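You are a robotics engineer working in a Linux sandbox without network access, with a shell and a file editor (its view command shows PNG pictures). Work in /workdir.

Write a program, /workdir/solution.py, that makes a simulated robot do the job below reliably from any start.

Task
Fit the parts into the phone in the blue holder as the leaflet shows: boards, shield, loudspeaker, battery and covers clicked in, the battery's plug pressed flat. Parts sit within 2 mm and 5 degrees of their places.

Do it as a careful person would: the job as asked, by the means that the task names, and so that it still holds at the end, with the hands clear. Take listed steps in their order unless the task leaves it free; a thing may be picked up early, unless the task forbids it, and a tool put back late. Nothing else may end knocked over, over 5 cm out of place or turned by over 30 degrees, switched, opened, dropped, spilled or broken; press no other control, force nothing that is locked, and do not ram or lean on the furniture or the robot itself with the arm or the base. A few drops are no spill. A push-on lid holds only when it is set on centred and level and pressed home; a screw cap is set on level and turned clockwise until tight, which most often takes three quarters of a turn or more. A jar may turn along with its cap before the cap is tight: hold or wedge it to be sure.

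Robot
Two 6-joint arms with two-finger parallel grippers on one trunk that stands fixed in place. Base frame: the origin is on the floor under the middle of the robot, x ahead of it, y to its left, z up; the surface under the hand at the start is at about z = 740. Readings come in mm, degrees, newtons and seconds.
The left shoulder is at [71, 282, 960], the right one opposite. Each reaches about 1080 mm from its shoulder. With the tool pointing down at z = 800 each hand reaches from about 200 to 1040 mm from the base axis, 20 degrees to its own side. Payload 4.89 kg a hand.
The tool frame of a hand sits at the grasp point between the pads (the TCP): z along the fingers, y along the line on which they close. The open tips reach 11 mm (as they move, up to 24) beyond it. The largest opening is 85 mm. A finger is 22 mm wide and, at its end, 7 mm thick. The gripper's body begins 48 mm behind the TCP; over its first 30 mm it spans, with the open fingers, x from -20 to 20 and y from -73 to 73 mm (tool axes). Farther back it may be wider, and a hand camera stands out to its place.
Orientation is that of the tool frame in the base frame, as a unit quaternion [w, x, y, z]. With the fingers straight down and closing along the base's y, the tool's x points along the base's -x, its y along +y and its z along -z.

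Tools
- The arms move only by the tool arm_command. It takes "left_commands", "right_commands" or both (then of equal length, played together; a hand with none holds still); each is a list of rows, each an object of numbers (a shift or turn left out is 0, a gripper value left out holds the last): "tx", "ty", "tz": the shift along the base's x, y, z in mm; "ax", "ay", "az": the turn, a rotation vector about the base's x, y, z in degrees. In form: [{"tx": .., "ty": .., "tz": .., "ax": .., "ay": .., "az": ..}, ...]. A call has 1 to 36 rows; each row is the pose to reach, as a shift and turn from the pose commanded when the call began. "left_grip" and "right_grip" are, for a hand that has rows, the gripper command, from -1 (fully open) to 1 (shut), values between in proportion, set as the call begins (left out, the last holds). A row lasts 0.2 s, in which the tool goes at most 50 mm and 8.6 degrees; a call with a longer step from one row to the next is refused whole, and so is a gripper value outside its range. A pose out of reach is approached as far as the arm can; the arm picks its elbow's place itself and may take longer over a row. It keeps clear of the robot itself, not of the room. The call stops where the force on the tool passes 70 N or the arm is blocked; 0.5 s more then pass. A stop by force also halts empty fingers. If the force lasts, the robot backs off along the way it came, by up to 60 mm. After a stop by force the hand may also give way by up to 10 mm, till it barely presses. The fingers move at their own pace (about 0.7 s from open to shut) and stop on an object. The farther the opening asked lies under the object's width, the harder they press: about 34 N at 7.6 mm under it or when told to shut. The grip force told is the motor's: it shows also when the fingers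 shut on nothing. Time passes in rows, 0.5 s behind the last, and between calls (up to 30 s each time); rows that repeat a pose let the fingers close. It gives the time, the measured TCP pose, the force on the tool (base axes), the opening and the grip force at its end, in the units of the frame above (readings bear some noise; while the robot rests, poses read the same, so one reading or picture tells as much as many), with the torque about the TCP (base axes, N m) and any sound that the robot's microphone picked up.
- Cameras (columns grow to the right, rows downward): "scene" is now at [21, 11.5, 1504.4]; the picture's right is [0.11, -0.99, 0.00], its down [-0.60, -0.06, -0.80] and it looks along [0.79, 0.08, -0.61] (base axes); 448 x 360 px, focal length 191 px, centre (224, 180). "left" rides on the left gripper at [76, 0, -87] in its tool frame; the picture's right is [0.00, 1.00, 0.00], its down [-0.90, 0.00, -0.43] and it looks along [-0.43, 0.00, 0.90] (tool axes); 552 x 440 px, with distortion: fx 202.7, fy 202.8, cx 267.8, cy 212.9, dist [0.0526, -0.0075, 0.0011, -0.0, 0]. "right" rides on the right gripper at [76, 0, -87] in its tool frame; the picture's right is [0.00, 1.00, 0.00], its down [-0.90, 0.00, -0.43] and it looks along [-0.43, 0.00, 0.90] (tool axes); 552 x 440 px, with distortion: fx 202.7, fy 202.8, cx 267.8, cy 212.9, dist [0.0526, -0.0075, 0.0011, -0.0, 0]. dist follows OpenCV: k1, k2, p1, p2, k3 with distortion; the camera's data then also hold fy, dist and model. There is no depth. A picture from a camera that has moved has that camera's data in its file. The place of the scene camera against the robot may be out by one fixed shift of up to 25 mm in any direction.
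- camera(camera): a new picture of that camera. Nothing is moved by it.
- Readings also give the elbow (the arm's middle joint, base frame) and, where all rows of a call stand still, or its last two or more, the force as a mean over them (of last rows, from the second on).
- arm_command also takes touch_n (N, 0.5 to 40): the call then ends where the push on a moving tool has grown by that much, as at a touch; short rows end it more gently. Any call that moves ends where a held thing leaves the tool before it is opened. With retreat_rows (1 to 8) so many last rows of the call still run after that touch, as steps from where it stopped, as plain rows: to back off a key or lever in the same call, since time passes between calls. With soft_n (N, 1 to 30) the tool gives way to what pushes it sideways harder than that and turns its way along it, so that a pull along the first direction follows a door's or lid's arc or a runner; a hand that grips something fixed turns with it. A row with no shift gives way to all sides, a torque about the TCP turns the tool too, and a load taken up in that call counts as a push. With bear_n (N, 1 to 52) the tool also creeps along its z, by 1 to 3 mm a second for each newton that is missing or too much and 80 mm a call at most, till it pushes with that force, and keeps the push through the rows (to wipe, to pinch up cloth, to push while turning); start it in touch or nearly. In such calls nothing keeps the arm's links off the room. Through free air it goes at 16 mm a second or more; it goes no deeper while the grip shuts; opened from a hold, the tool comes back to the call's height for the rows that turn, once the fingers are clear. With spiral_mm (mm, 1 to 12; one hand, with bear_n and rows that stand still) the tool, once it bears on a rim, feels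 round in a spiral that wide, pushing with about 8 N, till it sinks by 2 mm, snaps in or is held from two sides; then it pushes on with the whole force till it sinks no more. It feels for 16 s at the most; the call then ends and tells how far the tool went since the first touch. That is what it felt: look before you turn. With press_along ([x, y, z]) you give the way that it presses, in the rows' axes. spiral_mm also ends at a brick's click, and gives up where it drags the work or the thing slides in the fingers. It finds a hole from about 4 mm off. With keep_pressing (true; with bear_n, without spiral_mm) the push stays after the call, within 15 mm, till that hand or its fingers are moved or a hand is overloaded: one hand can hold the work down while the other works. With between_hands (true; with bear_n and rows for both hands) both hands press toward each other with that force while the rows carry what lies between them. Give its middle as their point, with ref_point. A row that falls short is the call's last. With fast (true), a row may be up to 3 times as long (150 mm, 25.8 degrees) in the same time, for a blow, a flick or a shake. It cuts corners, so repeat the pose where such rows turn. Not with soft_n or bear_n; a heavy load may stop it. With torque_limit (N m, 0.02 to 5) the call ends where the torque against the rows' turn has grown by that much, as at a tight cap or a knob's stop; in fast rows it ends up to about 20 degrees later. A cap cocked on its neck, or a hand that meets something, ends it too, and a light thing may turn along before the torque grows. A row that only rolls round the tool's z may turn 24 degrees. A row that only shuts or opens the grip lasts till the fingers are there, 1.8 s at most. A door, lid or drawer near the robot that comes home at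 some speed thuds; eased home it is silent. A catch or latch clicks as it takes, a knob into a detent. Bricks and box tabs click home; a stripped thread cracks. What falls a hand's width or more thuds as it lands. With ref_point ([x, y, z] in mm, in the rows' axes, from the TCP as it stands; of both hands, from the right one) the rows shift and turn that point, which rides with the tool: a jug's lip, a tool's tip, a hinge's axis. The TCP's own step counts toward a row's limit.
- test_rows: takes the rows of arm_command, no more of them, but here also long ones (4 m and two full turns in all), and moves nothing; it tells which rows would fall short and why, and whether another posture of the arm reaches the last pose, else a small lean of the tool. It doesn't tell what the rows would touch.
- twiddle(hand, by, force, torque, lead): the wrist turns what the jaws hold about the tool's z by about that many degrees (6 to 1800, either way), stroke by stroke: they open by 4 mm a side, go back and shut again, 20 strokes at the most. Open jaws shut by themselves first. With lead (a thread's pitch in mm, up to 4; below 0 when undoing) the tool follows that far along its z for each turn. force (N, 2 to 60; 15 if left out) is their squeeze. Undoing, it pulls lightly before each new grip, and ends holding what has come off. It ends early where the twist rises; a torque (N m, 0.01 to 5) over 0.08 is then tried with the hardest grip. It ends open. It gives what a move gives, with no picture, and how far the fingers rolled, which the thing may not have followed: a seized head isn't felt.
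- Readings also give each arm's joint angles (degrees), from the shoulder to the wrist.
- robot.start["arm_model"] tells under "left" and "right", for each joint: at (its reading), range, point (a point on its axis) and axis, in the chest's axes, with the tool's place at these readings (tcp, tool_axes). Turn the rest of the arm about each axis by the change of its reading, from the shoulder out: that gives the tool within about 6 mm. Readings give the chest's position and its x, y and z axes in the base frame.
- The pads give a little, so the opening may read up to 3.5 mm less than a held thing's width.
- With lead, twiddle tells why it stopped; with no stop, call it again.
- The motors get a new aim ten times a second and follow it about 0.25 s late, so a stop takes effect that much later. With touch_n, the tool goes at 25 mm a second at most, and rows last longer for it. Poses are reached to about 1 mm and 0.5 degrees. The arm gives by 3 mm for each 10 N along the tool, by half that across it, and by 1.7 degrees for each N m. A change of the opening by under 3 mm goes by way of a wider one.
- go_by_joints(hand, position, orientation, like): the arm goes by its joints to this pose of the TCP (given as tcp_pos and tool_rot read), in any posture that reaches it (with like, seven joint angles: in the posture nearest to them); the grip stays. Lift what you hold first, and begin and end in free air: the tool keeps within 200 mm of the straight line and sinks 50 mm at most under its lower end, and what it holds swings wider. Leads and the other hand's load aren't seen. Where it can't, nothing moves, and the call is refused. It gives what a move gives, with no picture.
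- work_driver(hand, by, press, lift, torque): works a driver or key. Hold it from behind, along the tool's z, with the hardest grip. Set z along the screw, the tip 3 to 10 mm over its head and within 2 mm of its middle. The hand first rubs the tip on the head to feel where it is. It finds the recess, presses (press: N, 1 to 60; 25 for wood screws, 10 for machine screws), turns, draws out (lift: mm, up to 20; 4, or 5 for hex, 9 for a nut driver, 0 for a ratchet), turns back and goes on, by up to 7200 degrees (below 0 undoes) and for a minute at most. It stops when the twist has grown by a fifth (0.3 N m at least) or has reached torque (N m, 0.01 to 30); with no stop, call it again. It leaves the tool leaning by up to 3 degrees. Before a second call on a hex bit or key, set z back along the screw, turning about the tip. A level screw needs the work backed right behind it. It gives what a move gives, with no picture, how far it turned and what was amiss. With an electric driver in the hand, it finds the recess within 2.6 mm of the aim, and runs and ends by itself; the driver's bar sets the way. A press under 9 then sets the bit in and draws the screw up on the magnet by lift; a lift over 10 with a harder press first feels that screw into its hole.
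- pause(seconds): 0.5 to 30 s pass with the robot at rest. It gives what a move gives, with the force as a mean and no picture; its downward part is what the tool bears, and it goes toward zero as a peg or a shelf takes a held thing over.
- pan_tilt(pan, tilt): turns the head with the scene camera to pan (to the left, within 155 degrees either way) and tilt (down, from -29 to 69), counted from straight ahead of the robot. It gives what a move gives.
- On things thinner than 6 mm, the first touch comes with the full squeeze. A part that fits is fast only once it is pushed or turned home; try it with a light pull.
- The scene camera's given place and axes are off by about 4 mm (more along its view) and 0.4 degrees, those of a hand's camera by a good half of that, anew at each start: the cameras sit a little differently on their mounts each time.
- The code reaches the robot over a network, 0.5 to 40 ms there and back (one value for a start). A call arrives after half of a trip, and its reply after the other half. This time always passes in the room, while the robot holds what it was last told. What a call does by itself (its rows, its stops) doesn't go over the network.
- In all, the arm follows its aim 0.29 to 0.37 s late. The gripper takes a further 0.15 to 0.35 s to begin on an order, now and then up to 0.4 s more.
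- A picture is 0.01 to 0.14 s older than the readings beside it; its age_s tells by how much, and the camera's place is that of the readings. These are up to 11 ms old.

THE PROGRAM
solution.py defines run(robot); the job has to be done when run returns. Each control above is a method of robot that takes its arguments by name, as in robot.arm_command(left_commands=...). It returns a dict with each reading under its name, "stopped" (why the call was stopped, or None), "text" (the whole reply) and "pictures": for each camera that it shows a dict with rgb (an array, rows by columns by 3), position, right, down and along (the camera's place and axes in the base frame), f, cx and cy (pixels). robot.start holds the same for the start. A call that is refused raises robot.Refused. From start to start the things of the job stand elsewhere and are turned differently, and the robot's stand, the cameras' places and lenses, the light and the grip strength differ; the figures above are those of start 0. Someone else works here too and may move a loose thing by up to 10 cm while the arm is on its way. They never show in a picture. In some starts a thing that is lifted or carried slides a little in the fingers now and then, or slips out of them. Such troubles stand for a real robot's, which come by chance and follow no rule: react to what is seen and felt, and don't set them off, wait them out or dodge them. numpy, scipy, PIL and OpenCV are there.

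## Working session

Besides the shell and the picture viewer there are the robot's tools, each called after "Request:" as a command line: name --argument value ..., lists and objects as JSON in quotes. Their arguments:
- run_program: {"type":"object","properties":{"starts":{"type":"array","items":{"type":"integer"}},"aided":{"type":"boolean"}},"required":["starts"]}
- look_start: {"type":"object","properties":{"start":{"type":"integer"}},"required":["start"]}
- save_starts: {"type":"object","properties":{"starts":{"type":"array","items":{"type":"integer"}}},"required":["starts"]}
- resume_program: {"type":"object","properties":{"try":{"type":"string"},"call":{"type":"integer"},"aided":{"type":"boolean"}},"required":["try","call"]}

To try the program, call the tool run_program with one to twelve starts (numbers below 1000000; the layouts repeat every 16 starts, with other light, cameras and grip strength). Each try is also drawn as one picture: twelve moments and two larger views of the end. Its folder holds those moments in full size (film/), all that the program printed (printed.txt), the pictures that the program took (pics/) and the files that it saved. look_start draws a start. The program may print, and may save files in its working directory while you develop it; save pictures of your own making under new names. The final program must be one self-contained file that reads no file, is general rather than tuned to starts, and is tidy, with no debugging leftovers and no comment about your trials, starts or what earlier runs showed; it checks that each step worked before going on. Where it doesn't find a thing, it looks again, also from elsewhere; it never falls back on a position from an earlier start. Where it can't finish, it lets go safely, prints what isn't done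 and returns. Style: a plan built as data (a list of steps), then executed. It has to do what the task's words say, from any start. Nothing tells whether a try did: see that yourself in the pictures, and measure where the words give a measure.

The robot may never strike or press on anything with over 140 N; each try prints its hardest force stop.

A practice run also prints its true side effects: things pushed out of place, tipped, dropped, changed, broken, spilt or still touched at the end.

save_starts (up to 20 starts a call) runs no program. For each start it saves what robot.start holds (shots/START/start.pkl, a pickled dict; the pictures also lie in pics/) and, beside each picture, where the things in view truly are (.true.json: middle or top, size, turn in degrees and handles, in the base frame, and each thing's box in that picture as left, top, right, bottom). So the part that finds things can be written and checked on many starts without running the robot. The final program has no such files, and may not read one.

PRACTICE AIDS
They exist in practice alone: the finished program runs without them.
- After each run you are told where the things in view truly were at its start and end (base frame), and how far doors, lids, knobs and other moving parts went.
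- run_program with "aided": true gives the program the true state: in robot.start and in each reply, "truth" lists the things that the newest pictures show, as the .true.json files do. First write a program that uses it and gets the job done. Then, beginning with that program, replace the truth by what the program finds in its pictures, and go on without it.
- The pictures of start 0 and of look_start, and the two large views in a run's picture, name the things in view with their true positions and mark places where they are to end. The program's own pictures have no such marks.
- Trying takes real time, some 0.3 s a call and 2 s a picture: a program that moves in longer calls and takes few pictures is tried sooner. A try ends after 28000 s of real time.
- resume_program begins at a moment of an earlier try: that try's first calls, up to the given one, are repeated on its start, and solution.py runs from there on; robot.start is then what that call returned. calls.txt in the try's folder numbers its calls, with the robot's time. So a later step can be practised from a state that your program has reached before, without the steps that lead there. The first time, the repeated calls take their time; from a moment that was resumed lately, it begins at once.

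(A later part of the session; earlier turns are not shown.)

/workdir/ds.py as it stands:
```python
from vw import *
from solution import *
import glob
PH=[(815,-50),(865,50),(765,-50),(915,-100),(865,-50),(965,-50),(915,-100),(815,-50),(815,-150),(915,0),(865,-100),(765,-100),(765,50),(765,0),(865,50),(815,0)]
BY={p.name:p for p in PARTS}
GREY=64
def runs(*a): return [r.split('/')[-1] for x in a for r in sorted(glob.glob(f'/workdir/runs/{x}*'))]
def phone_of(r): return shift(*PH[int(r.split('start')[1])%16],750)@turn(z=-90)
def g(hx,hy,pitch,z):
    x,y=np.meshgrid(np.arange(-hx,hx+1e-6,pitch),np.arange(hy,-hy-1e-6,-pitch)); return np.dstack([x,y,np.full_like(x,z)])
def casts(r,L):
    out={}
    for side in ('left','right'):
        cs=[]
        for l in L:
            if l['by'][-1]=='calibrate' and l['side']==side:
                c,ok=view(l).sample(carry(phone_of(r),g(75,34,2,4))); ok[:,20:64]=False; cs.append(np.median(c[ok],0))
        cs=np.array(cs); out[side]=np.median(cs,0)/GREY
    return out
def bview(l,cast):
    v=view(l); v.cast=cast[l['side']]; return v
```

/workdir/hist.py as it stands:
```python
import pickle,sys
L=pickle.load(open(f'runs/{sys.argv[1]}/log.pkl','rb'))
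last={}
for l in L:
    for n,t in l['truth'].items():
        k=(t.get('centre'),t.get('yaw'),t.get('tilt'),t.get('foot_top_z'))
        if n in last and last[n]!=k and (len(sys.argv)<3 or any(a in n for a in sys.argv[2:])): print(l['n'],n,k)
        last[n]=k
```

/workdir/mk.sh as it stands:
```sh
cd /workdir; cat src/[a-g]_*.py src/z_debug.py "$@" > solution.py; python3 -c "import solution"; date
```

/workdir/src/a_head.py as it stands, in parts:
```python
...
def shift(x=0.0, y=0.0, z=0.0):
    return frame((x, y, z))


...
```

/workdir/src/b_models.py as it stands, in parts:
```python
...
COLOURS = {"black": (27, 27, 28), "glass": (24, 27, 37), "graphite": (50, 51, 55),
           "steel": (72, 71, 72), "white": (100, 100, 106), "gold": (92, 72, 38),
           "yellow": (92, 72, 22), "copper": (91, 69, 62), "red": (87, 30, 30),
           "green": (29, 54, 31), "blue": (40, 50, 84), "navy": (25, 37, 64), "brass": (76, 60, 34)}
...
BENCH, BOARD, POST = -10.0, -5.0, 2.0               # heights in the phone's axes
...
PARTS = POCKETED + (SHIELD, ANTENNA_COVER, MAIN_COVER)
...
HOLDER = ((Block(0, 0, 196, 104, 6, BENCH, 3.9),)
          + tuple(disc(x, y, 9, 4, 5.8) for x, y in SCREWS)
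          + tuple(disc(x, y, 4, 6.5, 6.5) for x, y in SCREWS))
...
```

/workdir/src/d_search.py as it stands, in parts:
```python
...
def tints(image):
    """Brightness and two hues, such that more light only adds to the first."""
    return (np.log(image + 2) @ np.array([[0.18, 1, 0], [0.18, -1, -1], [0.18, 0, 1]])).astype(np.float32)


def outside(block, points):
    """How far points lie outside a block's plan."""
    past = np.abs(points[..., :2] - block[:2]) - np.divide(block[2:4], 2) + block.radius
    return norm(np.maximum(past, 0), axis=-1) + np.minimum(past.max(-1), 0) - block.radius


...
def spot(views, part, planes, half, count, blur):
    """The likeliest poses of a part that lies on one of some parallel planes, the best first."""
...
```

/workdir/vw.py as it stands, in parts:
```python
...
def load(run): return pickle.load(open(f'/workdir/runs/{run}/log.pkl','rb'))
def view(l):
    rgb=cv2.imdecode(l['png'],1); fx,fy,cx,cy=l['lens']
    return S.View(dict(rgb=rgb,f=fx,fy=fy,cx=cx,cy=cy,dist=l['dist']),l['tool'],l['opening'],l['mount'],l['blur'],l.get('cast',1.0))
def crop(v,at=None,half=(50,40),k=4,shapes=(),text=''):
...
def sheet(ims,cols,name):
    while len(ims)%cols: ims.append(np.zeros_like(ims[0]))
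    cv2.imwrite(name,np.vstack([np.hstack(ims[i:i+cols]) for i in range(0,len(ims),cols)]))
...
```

View /workdir/pics/v.png

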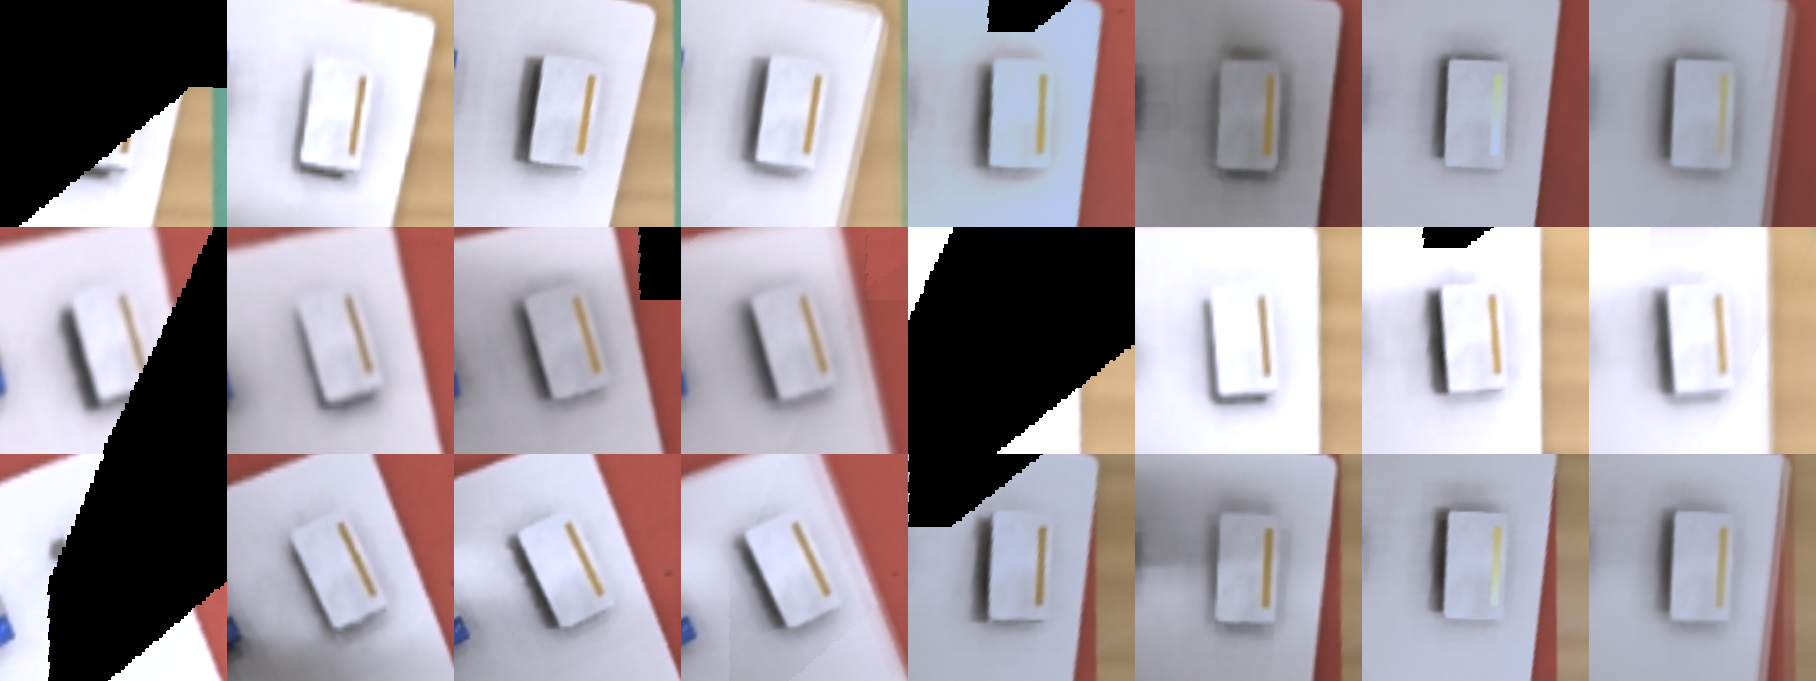

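```bash
cd /workdir && export OMP_NUM_THREADS=1 OPENBLAS_NUM_THREADS=1 && cp -r src old/src2 && cat > d21.py <<'E'
from ds import *
import collections
M=collections.defaultdict(list)
for r in runs(*sys.argv[1:]):
    L=load(r); ph=phone_of(r); sv=[l for l in L if l['by'][-1]=='survey'][:10]; V=[view(l) for l in sv]; T=sv[-1]['truth']
    for p in PARTS:
        t=np.array(T[p.name]['centre'])
        f=[(s,q) for s,q in spot(V,p,[shift(*ph[:3,3])@shift(-60,0,POST)],(180,380),6,1.2) if outside(HOLDER[0],(inv(ph)@q)[:3,3])>0]
        M[p.name].append('%5.2f/%5.2f'%(max([s for s,q in f if norm(q[:2,3]-t[:2])<4],default=-1),max([s for s,q in f if norm(q[:2,3]-t[:2])>4],default=-1)))
for k,v in M.items(): print(f'{k[:12]:12s}',*v,sep='  ')
E
python3 - <<'E'
p='src/d_search.py'; s=open(p).read()
s=s.replace('''    """Brightness and two hues, such that more light only adds to the first."""
    return (np.log(image + 2) @ np.array([[0.18, 1, 0], [0.18, -1, -1], [0.18, 0, 1]])).astype(np.float32)''','''    """Brightness, up to that of white, and two hues that do not change with the light."""
    mixed = np.log((image + 2) / COLOURS["white"][0]) @ np.array([[0.18, 1, 0], [0.18, -1, -1], [0.18, 0, 1]])
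    return np.minimum(mixed, (0, np.inf, np.inf)).astype(np.float32)''')
open(p,'w').write(s)
E
sh mk.sh; python3 d21.py 017
```

```text
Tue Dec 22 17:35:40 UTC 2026
front camera   0.25/ 0.00   0.33/ 0.01   0.12/ 0.08   0.14/-0.02   0.14/-0.06   0.19/ 0.01
earpiece       0.40/-1.00   0.42/-1.00   0.32/-1.00   0.33/-1.00   0.33/-1.00   0.24/-1.00
wide camera    0.46/ 0.15   0.51/ 0.14   0.49/ 0.17   0.43/ 0.14   0.43/ 0.15   0.48/ 0.18
main camera    0.31/ 0.12   0.27/ 0.12   0.29/ 0.16   0.19/-0.01   0.27/-0.02   0.19/ 0.04
main board     0.56/-0.16   0.59/-0.13   0.57/-0.12   0.53/-0.12   0.46/-0.17   0.51/-0.13
vibration mo   0.48/ 0.11   0.55/ 0.15   0.52/ 0.20   0.47/ 0.12   0.54/ 0.05   0.44/ 0.17
charging boa   0.28/ 0.06   0.45/ 0.06   0.34/ 0.03   0.26/ 0.09   0.39/ 0.05   0.37/ 0.03
loudspeaker    0.45/-0.09   0.51/-0.09   0.46/-0.13   0.41/-0.11   0.58/-0.10   0.49/-0.11
yellow-edged   0.35/ 0.08   0.30/ 0.04   0.48/ 0.13   0.44/ 0.12   0.46/ 0.08   0.40/ 0.05
copper shiel   0.38/ 0.09   0.36/ 0.12   0.31/ 0.12   0.34/ 0.15   0.31/ 0.13   0.32/ 0.11
white antenn   0.34/ 0.25   0.31/ 0.14   0.35/ 0.22   0.30/ 0.20   0.29/ 0.20   0.35/ 0.17
main board c   0.55/-0.25   0.62/-0.27   0.64/-0.25   0.62/-0.36   0.53/-0.37   0.58/-0.32
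```

```bash
cd /workdir && cat > d18.py <<'E'
from ds import *
ims=[]
for r,name,ns in (('017_start34','front camera',(83,85,87,89,91)),('017_start35','front camera',(77,79)),('017_start37','front camera',(126,128)),('017_start33','earpiece',(136,138)),('017_start35','main camera',(191,193)),('017_start40','charging board',(391,393))):
    for l in load(r):
        if l['n'] in ns or (r=='017_start34' and 85<l['n']<90): ims.append(crop(view(l),at=np.array(l['truth'][name]['centre']),half=(33,26),k=6,text=f"{r} {l['n']} {l['by'][-1]}"))
sheet(ims,4,'pics/v.png')
E
python3 d18.py; grep -l . /dev/null; for r in 012 013 014; do for d in runs/${r}_*; do python3 hist.py $(basename $d) wide 2>/dev/null | tail -1; done; done
```

```text
140 wide camera ([739.0, 101.0, 756.0], -89.0, 0, [753.0, 758.0])
364 wide camera ([739.0, 51.0, 756.0], -90.0, 0, [753.0, 758.0])
425 wide camera ([788.0, 41.0, 757.0], -90.0, 2, [754.0, 759.0])
407 wide camera ([889.0, -49.0, 756.0], -90.0, 0, [753.0, 758.0])
407 wide camera ([840.0, 0.0, 757.0], -105.0, 16, [753.0, 762.0])
411 wide camera ([939.0, 0.0, 756.0], -90.0, 0, [753.0, 758.0])
```

View /workdir/pics/v.png

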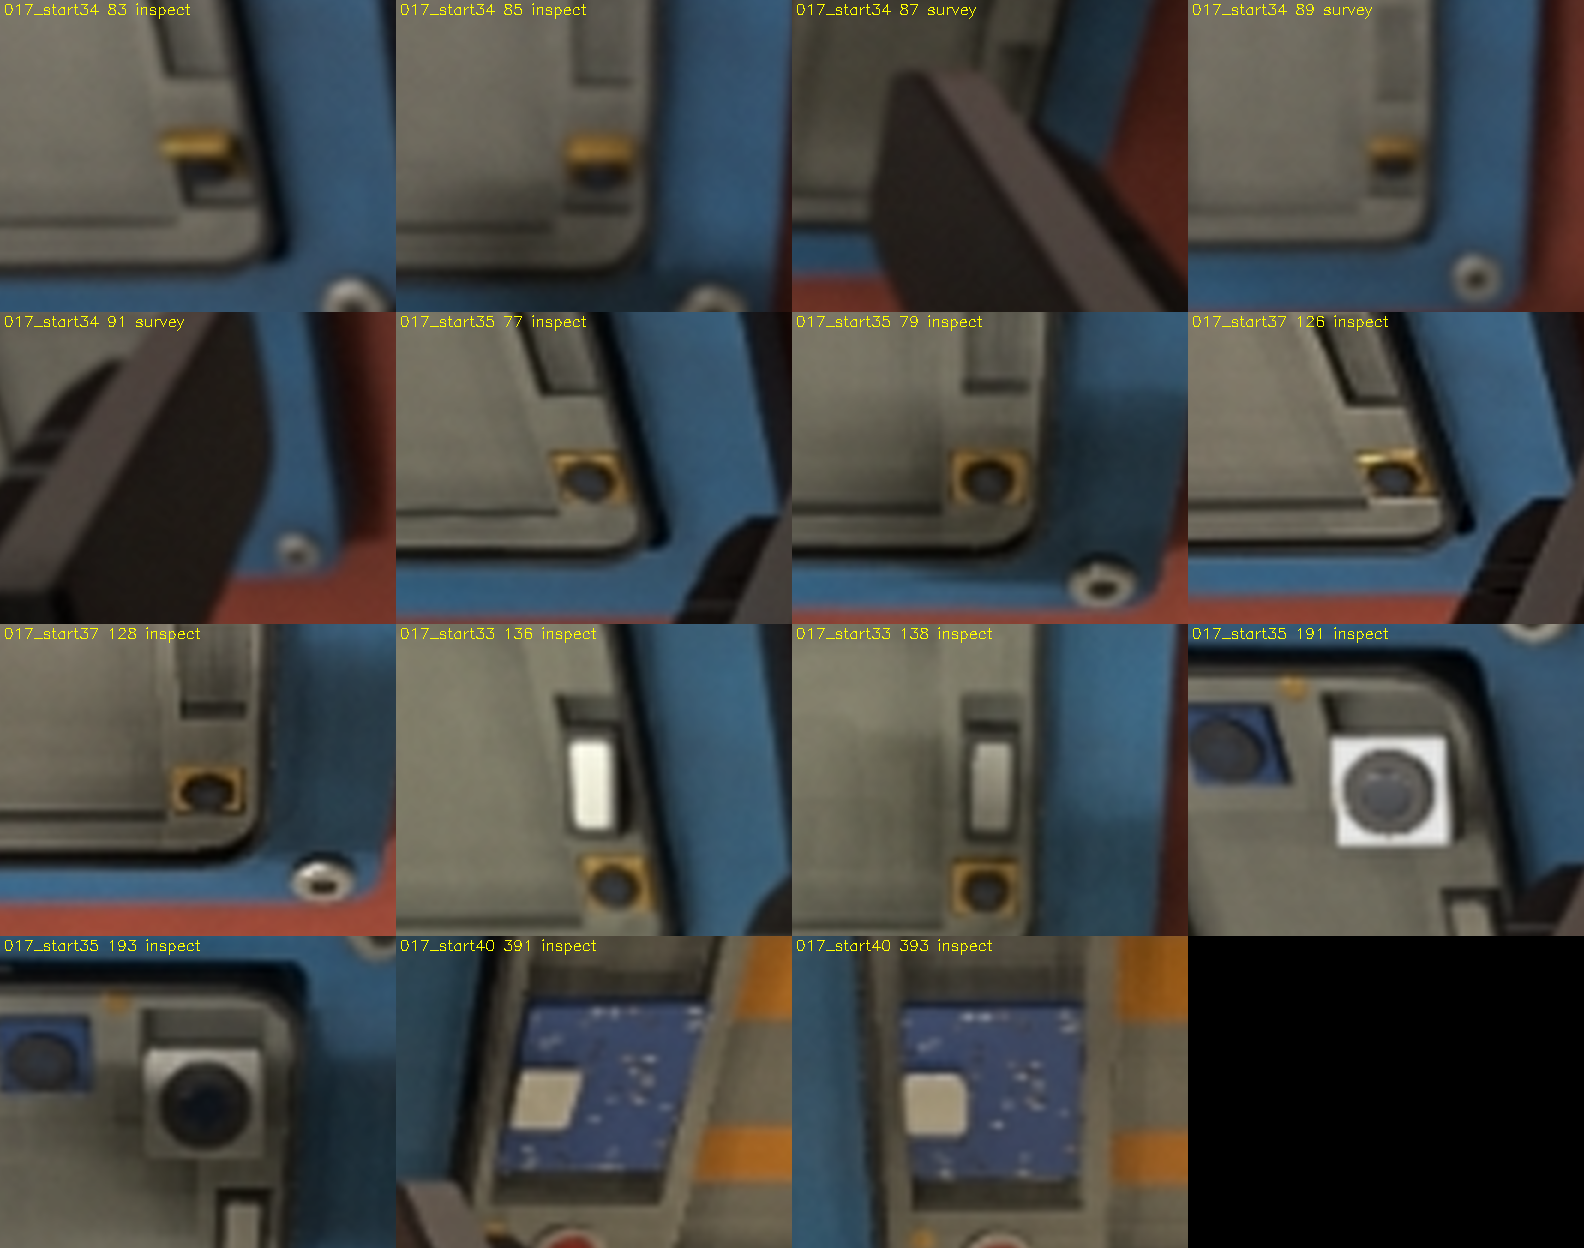

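```bash
cd /workdir && grep -H 'PICK' runs/016_*/printed.txt | grep ' flat ' | grep -E '\[745' | sed 's/held \[.*\] \([0-9.]* \[\)/\1/; s/  */ /g' | cut -c1-170; cat > d18.py <<'E'
from ds import *
import re
ims=[]
for r in runs('016'):
    ns=[(int(x.split()[-1]),x.split(' flat')[0].split('PICK ')[1]) for x in open(f'runs/{r}/printed.txt') if 'PICK' in x and ' flat ' in x and '[745' in x]
    if not ns: continue
    L=load(r)
    for n,name in ns:
        i=[k for k,l in enumerate(L) if l['n']==n][0]; l=L[i-1]; t=l['truth'][name]
        ims.append(crop(view(l),at=np.array(t['centre']),half=(100,80),k=2,text=f"{r} {l['n']} {t['centre']} {t['yaw']}".replace('.0','')))
sheet(ims,4,'pics/v.png')
E
python3 d18.py
```

```text
runs/016_start0/printed.txt: PICK charging board flat MISS lean 0 push 0.0 sq 1.2 z [-0.62 -0.62 1.68] F [-0.1 4.3 0.9] 0.55 [745.0, 749.0] 0 21.1 0.1 call 643
runs/016_start0/printed.txt: PICK charging board flat MISS lean 0 push 2.5 sq 2.0 z [-0.47 -0.47 0.23] F [4.3 5.8 7.8] 0.78 [745.0, 749.0] 0 19.3 0.0 call 656
runs/016_start0/printed.txt: PICK charging board flat MISS lean 0 push 1.0 sq 1.2 z [-0.87 -0.87 0.13] F [2.1 4. 2.6] 0.34 [745.0, 749.0] 0 20.7 0.1 call 670
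runs/016_start0/printed.txt: PICK charging board flat MISS lean 0 push 2.5 sq 4.0 z [-0.34 -0.34 3.16] F [3.9 0.5 0. ] 0.54 [745.0, 749.0] 0 17.6 0.1 call 684
runs/016_start8/printed.txt: PICK main board flat MISS lean 0 push 2.5 sq 2.0 z [0.79 0.49 2.59] F [4.1 7. 1. ] 0.59 [745.0, 748.0] 0 30.3 0.1 call 499
runs/016_start8/printed.txt: PICK main board flat MISS lean 0 push 0.0 sq 2.0 z [0.79 0.79 2.89] F [0.4 4.1 1.2] 0.7 [745.0, 748.0] 0 30.4 0.0 call 512
runs/016_start8/printed.txt: PICK main board flat MISS lean 0 push 2.5 sq 4.0 z [-1.13 -1.33 0.37] F [ 5.1 8.9 19.7] 0.49 [745.0, 748.0] 0 28.5 0.1 call 529
runs/016_start8/printed.txt: PICK main board flat MISS lean 0 push 2.5 sq 4.0 z [-1.17 -1.47 1.53] F [5.9 8.7 1.7] 0.78 [745.0, 748.0] 0 28.1 0.0 call 543
runs/016_start8/printed.txt: PICK main board flat MISS lean 0 push 0.0 sq 1.2 z [-1.37 -1.37 2.03] F [0.9 8.8 1.4] 0.74 [745.0, 748.0] 0 31.4 0.1 call 557
runs/016_start9/printed.txt: PICK main board cover flat MISS lean 8 push 2.5 sq 1.2 z [-4. -0.9 -0.6] F [0. 0.3 0.9] 0.51 [745.0, 754.0] 9 43.6 0.0 call 1385
```

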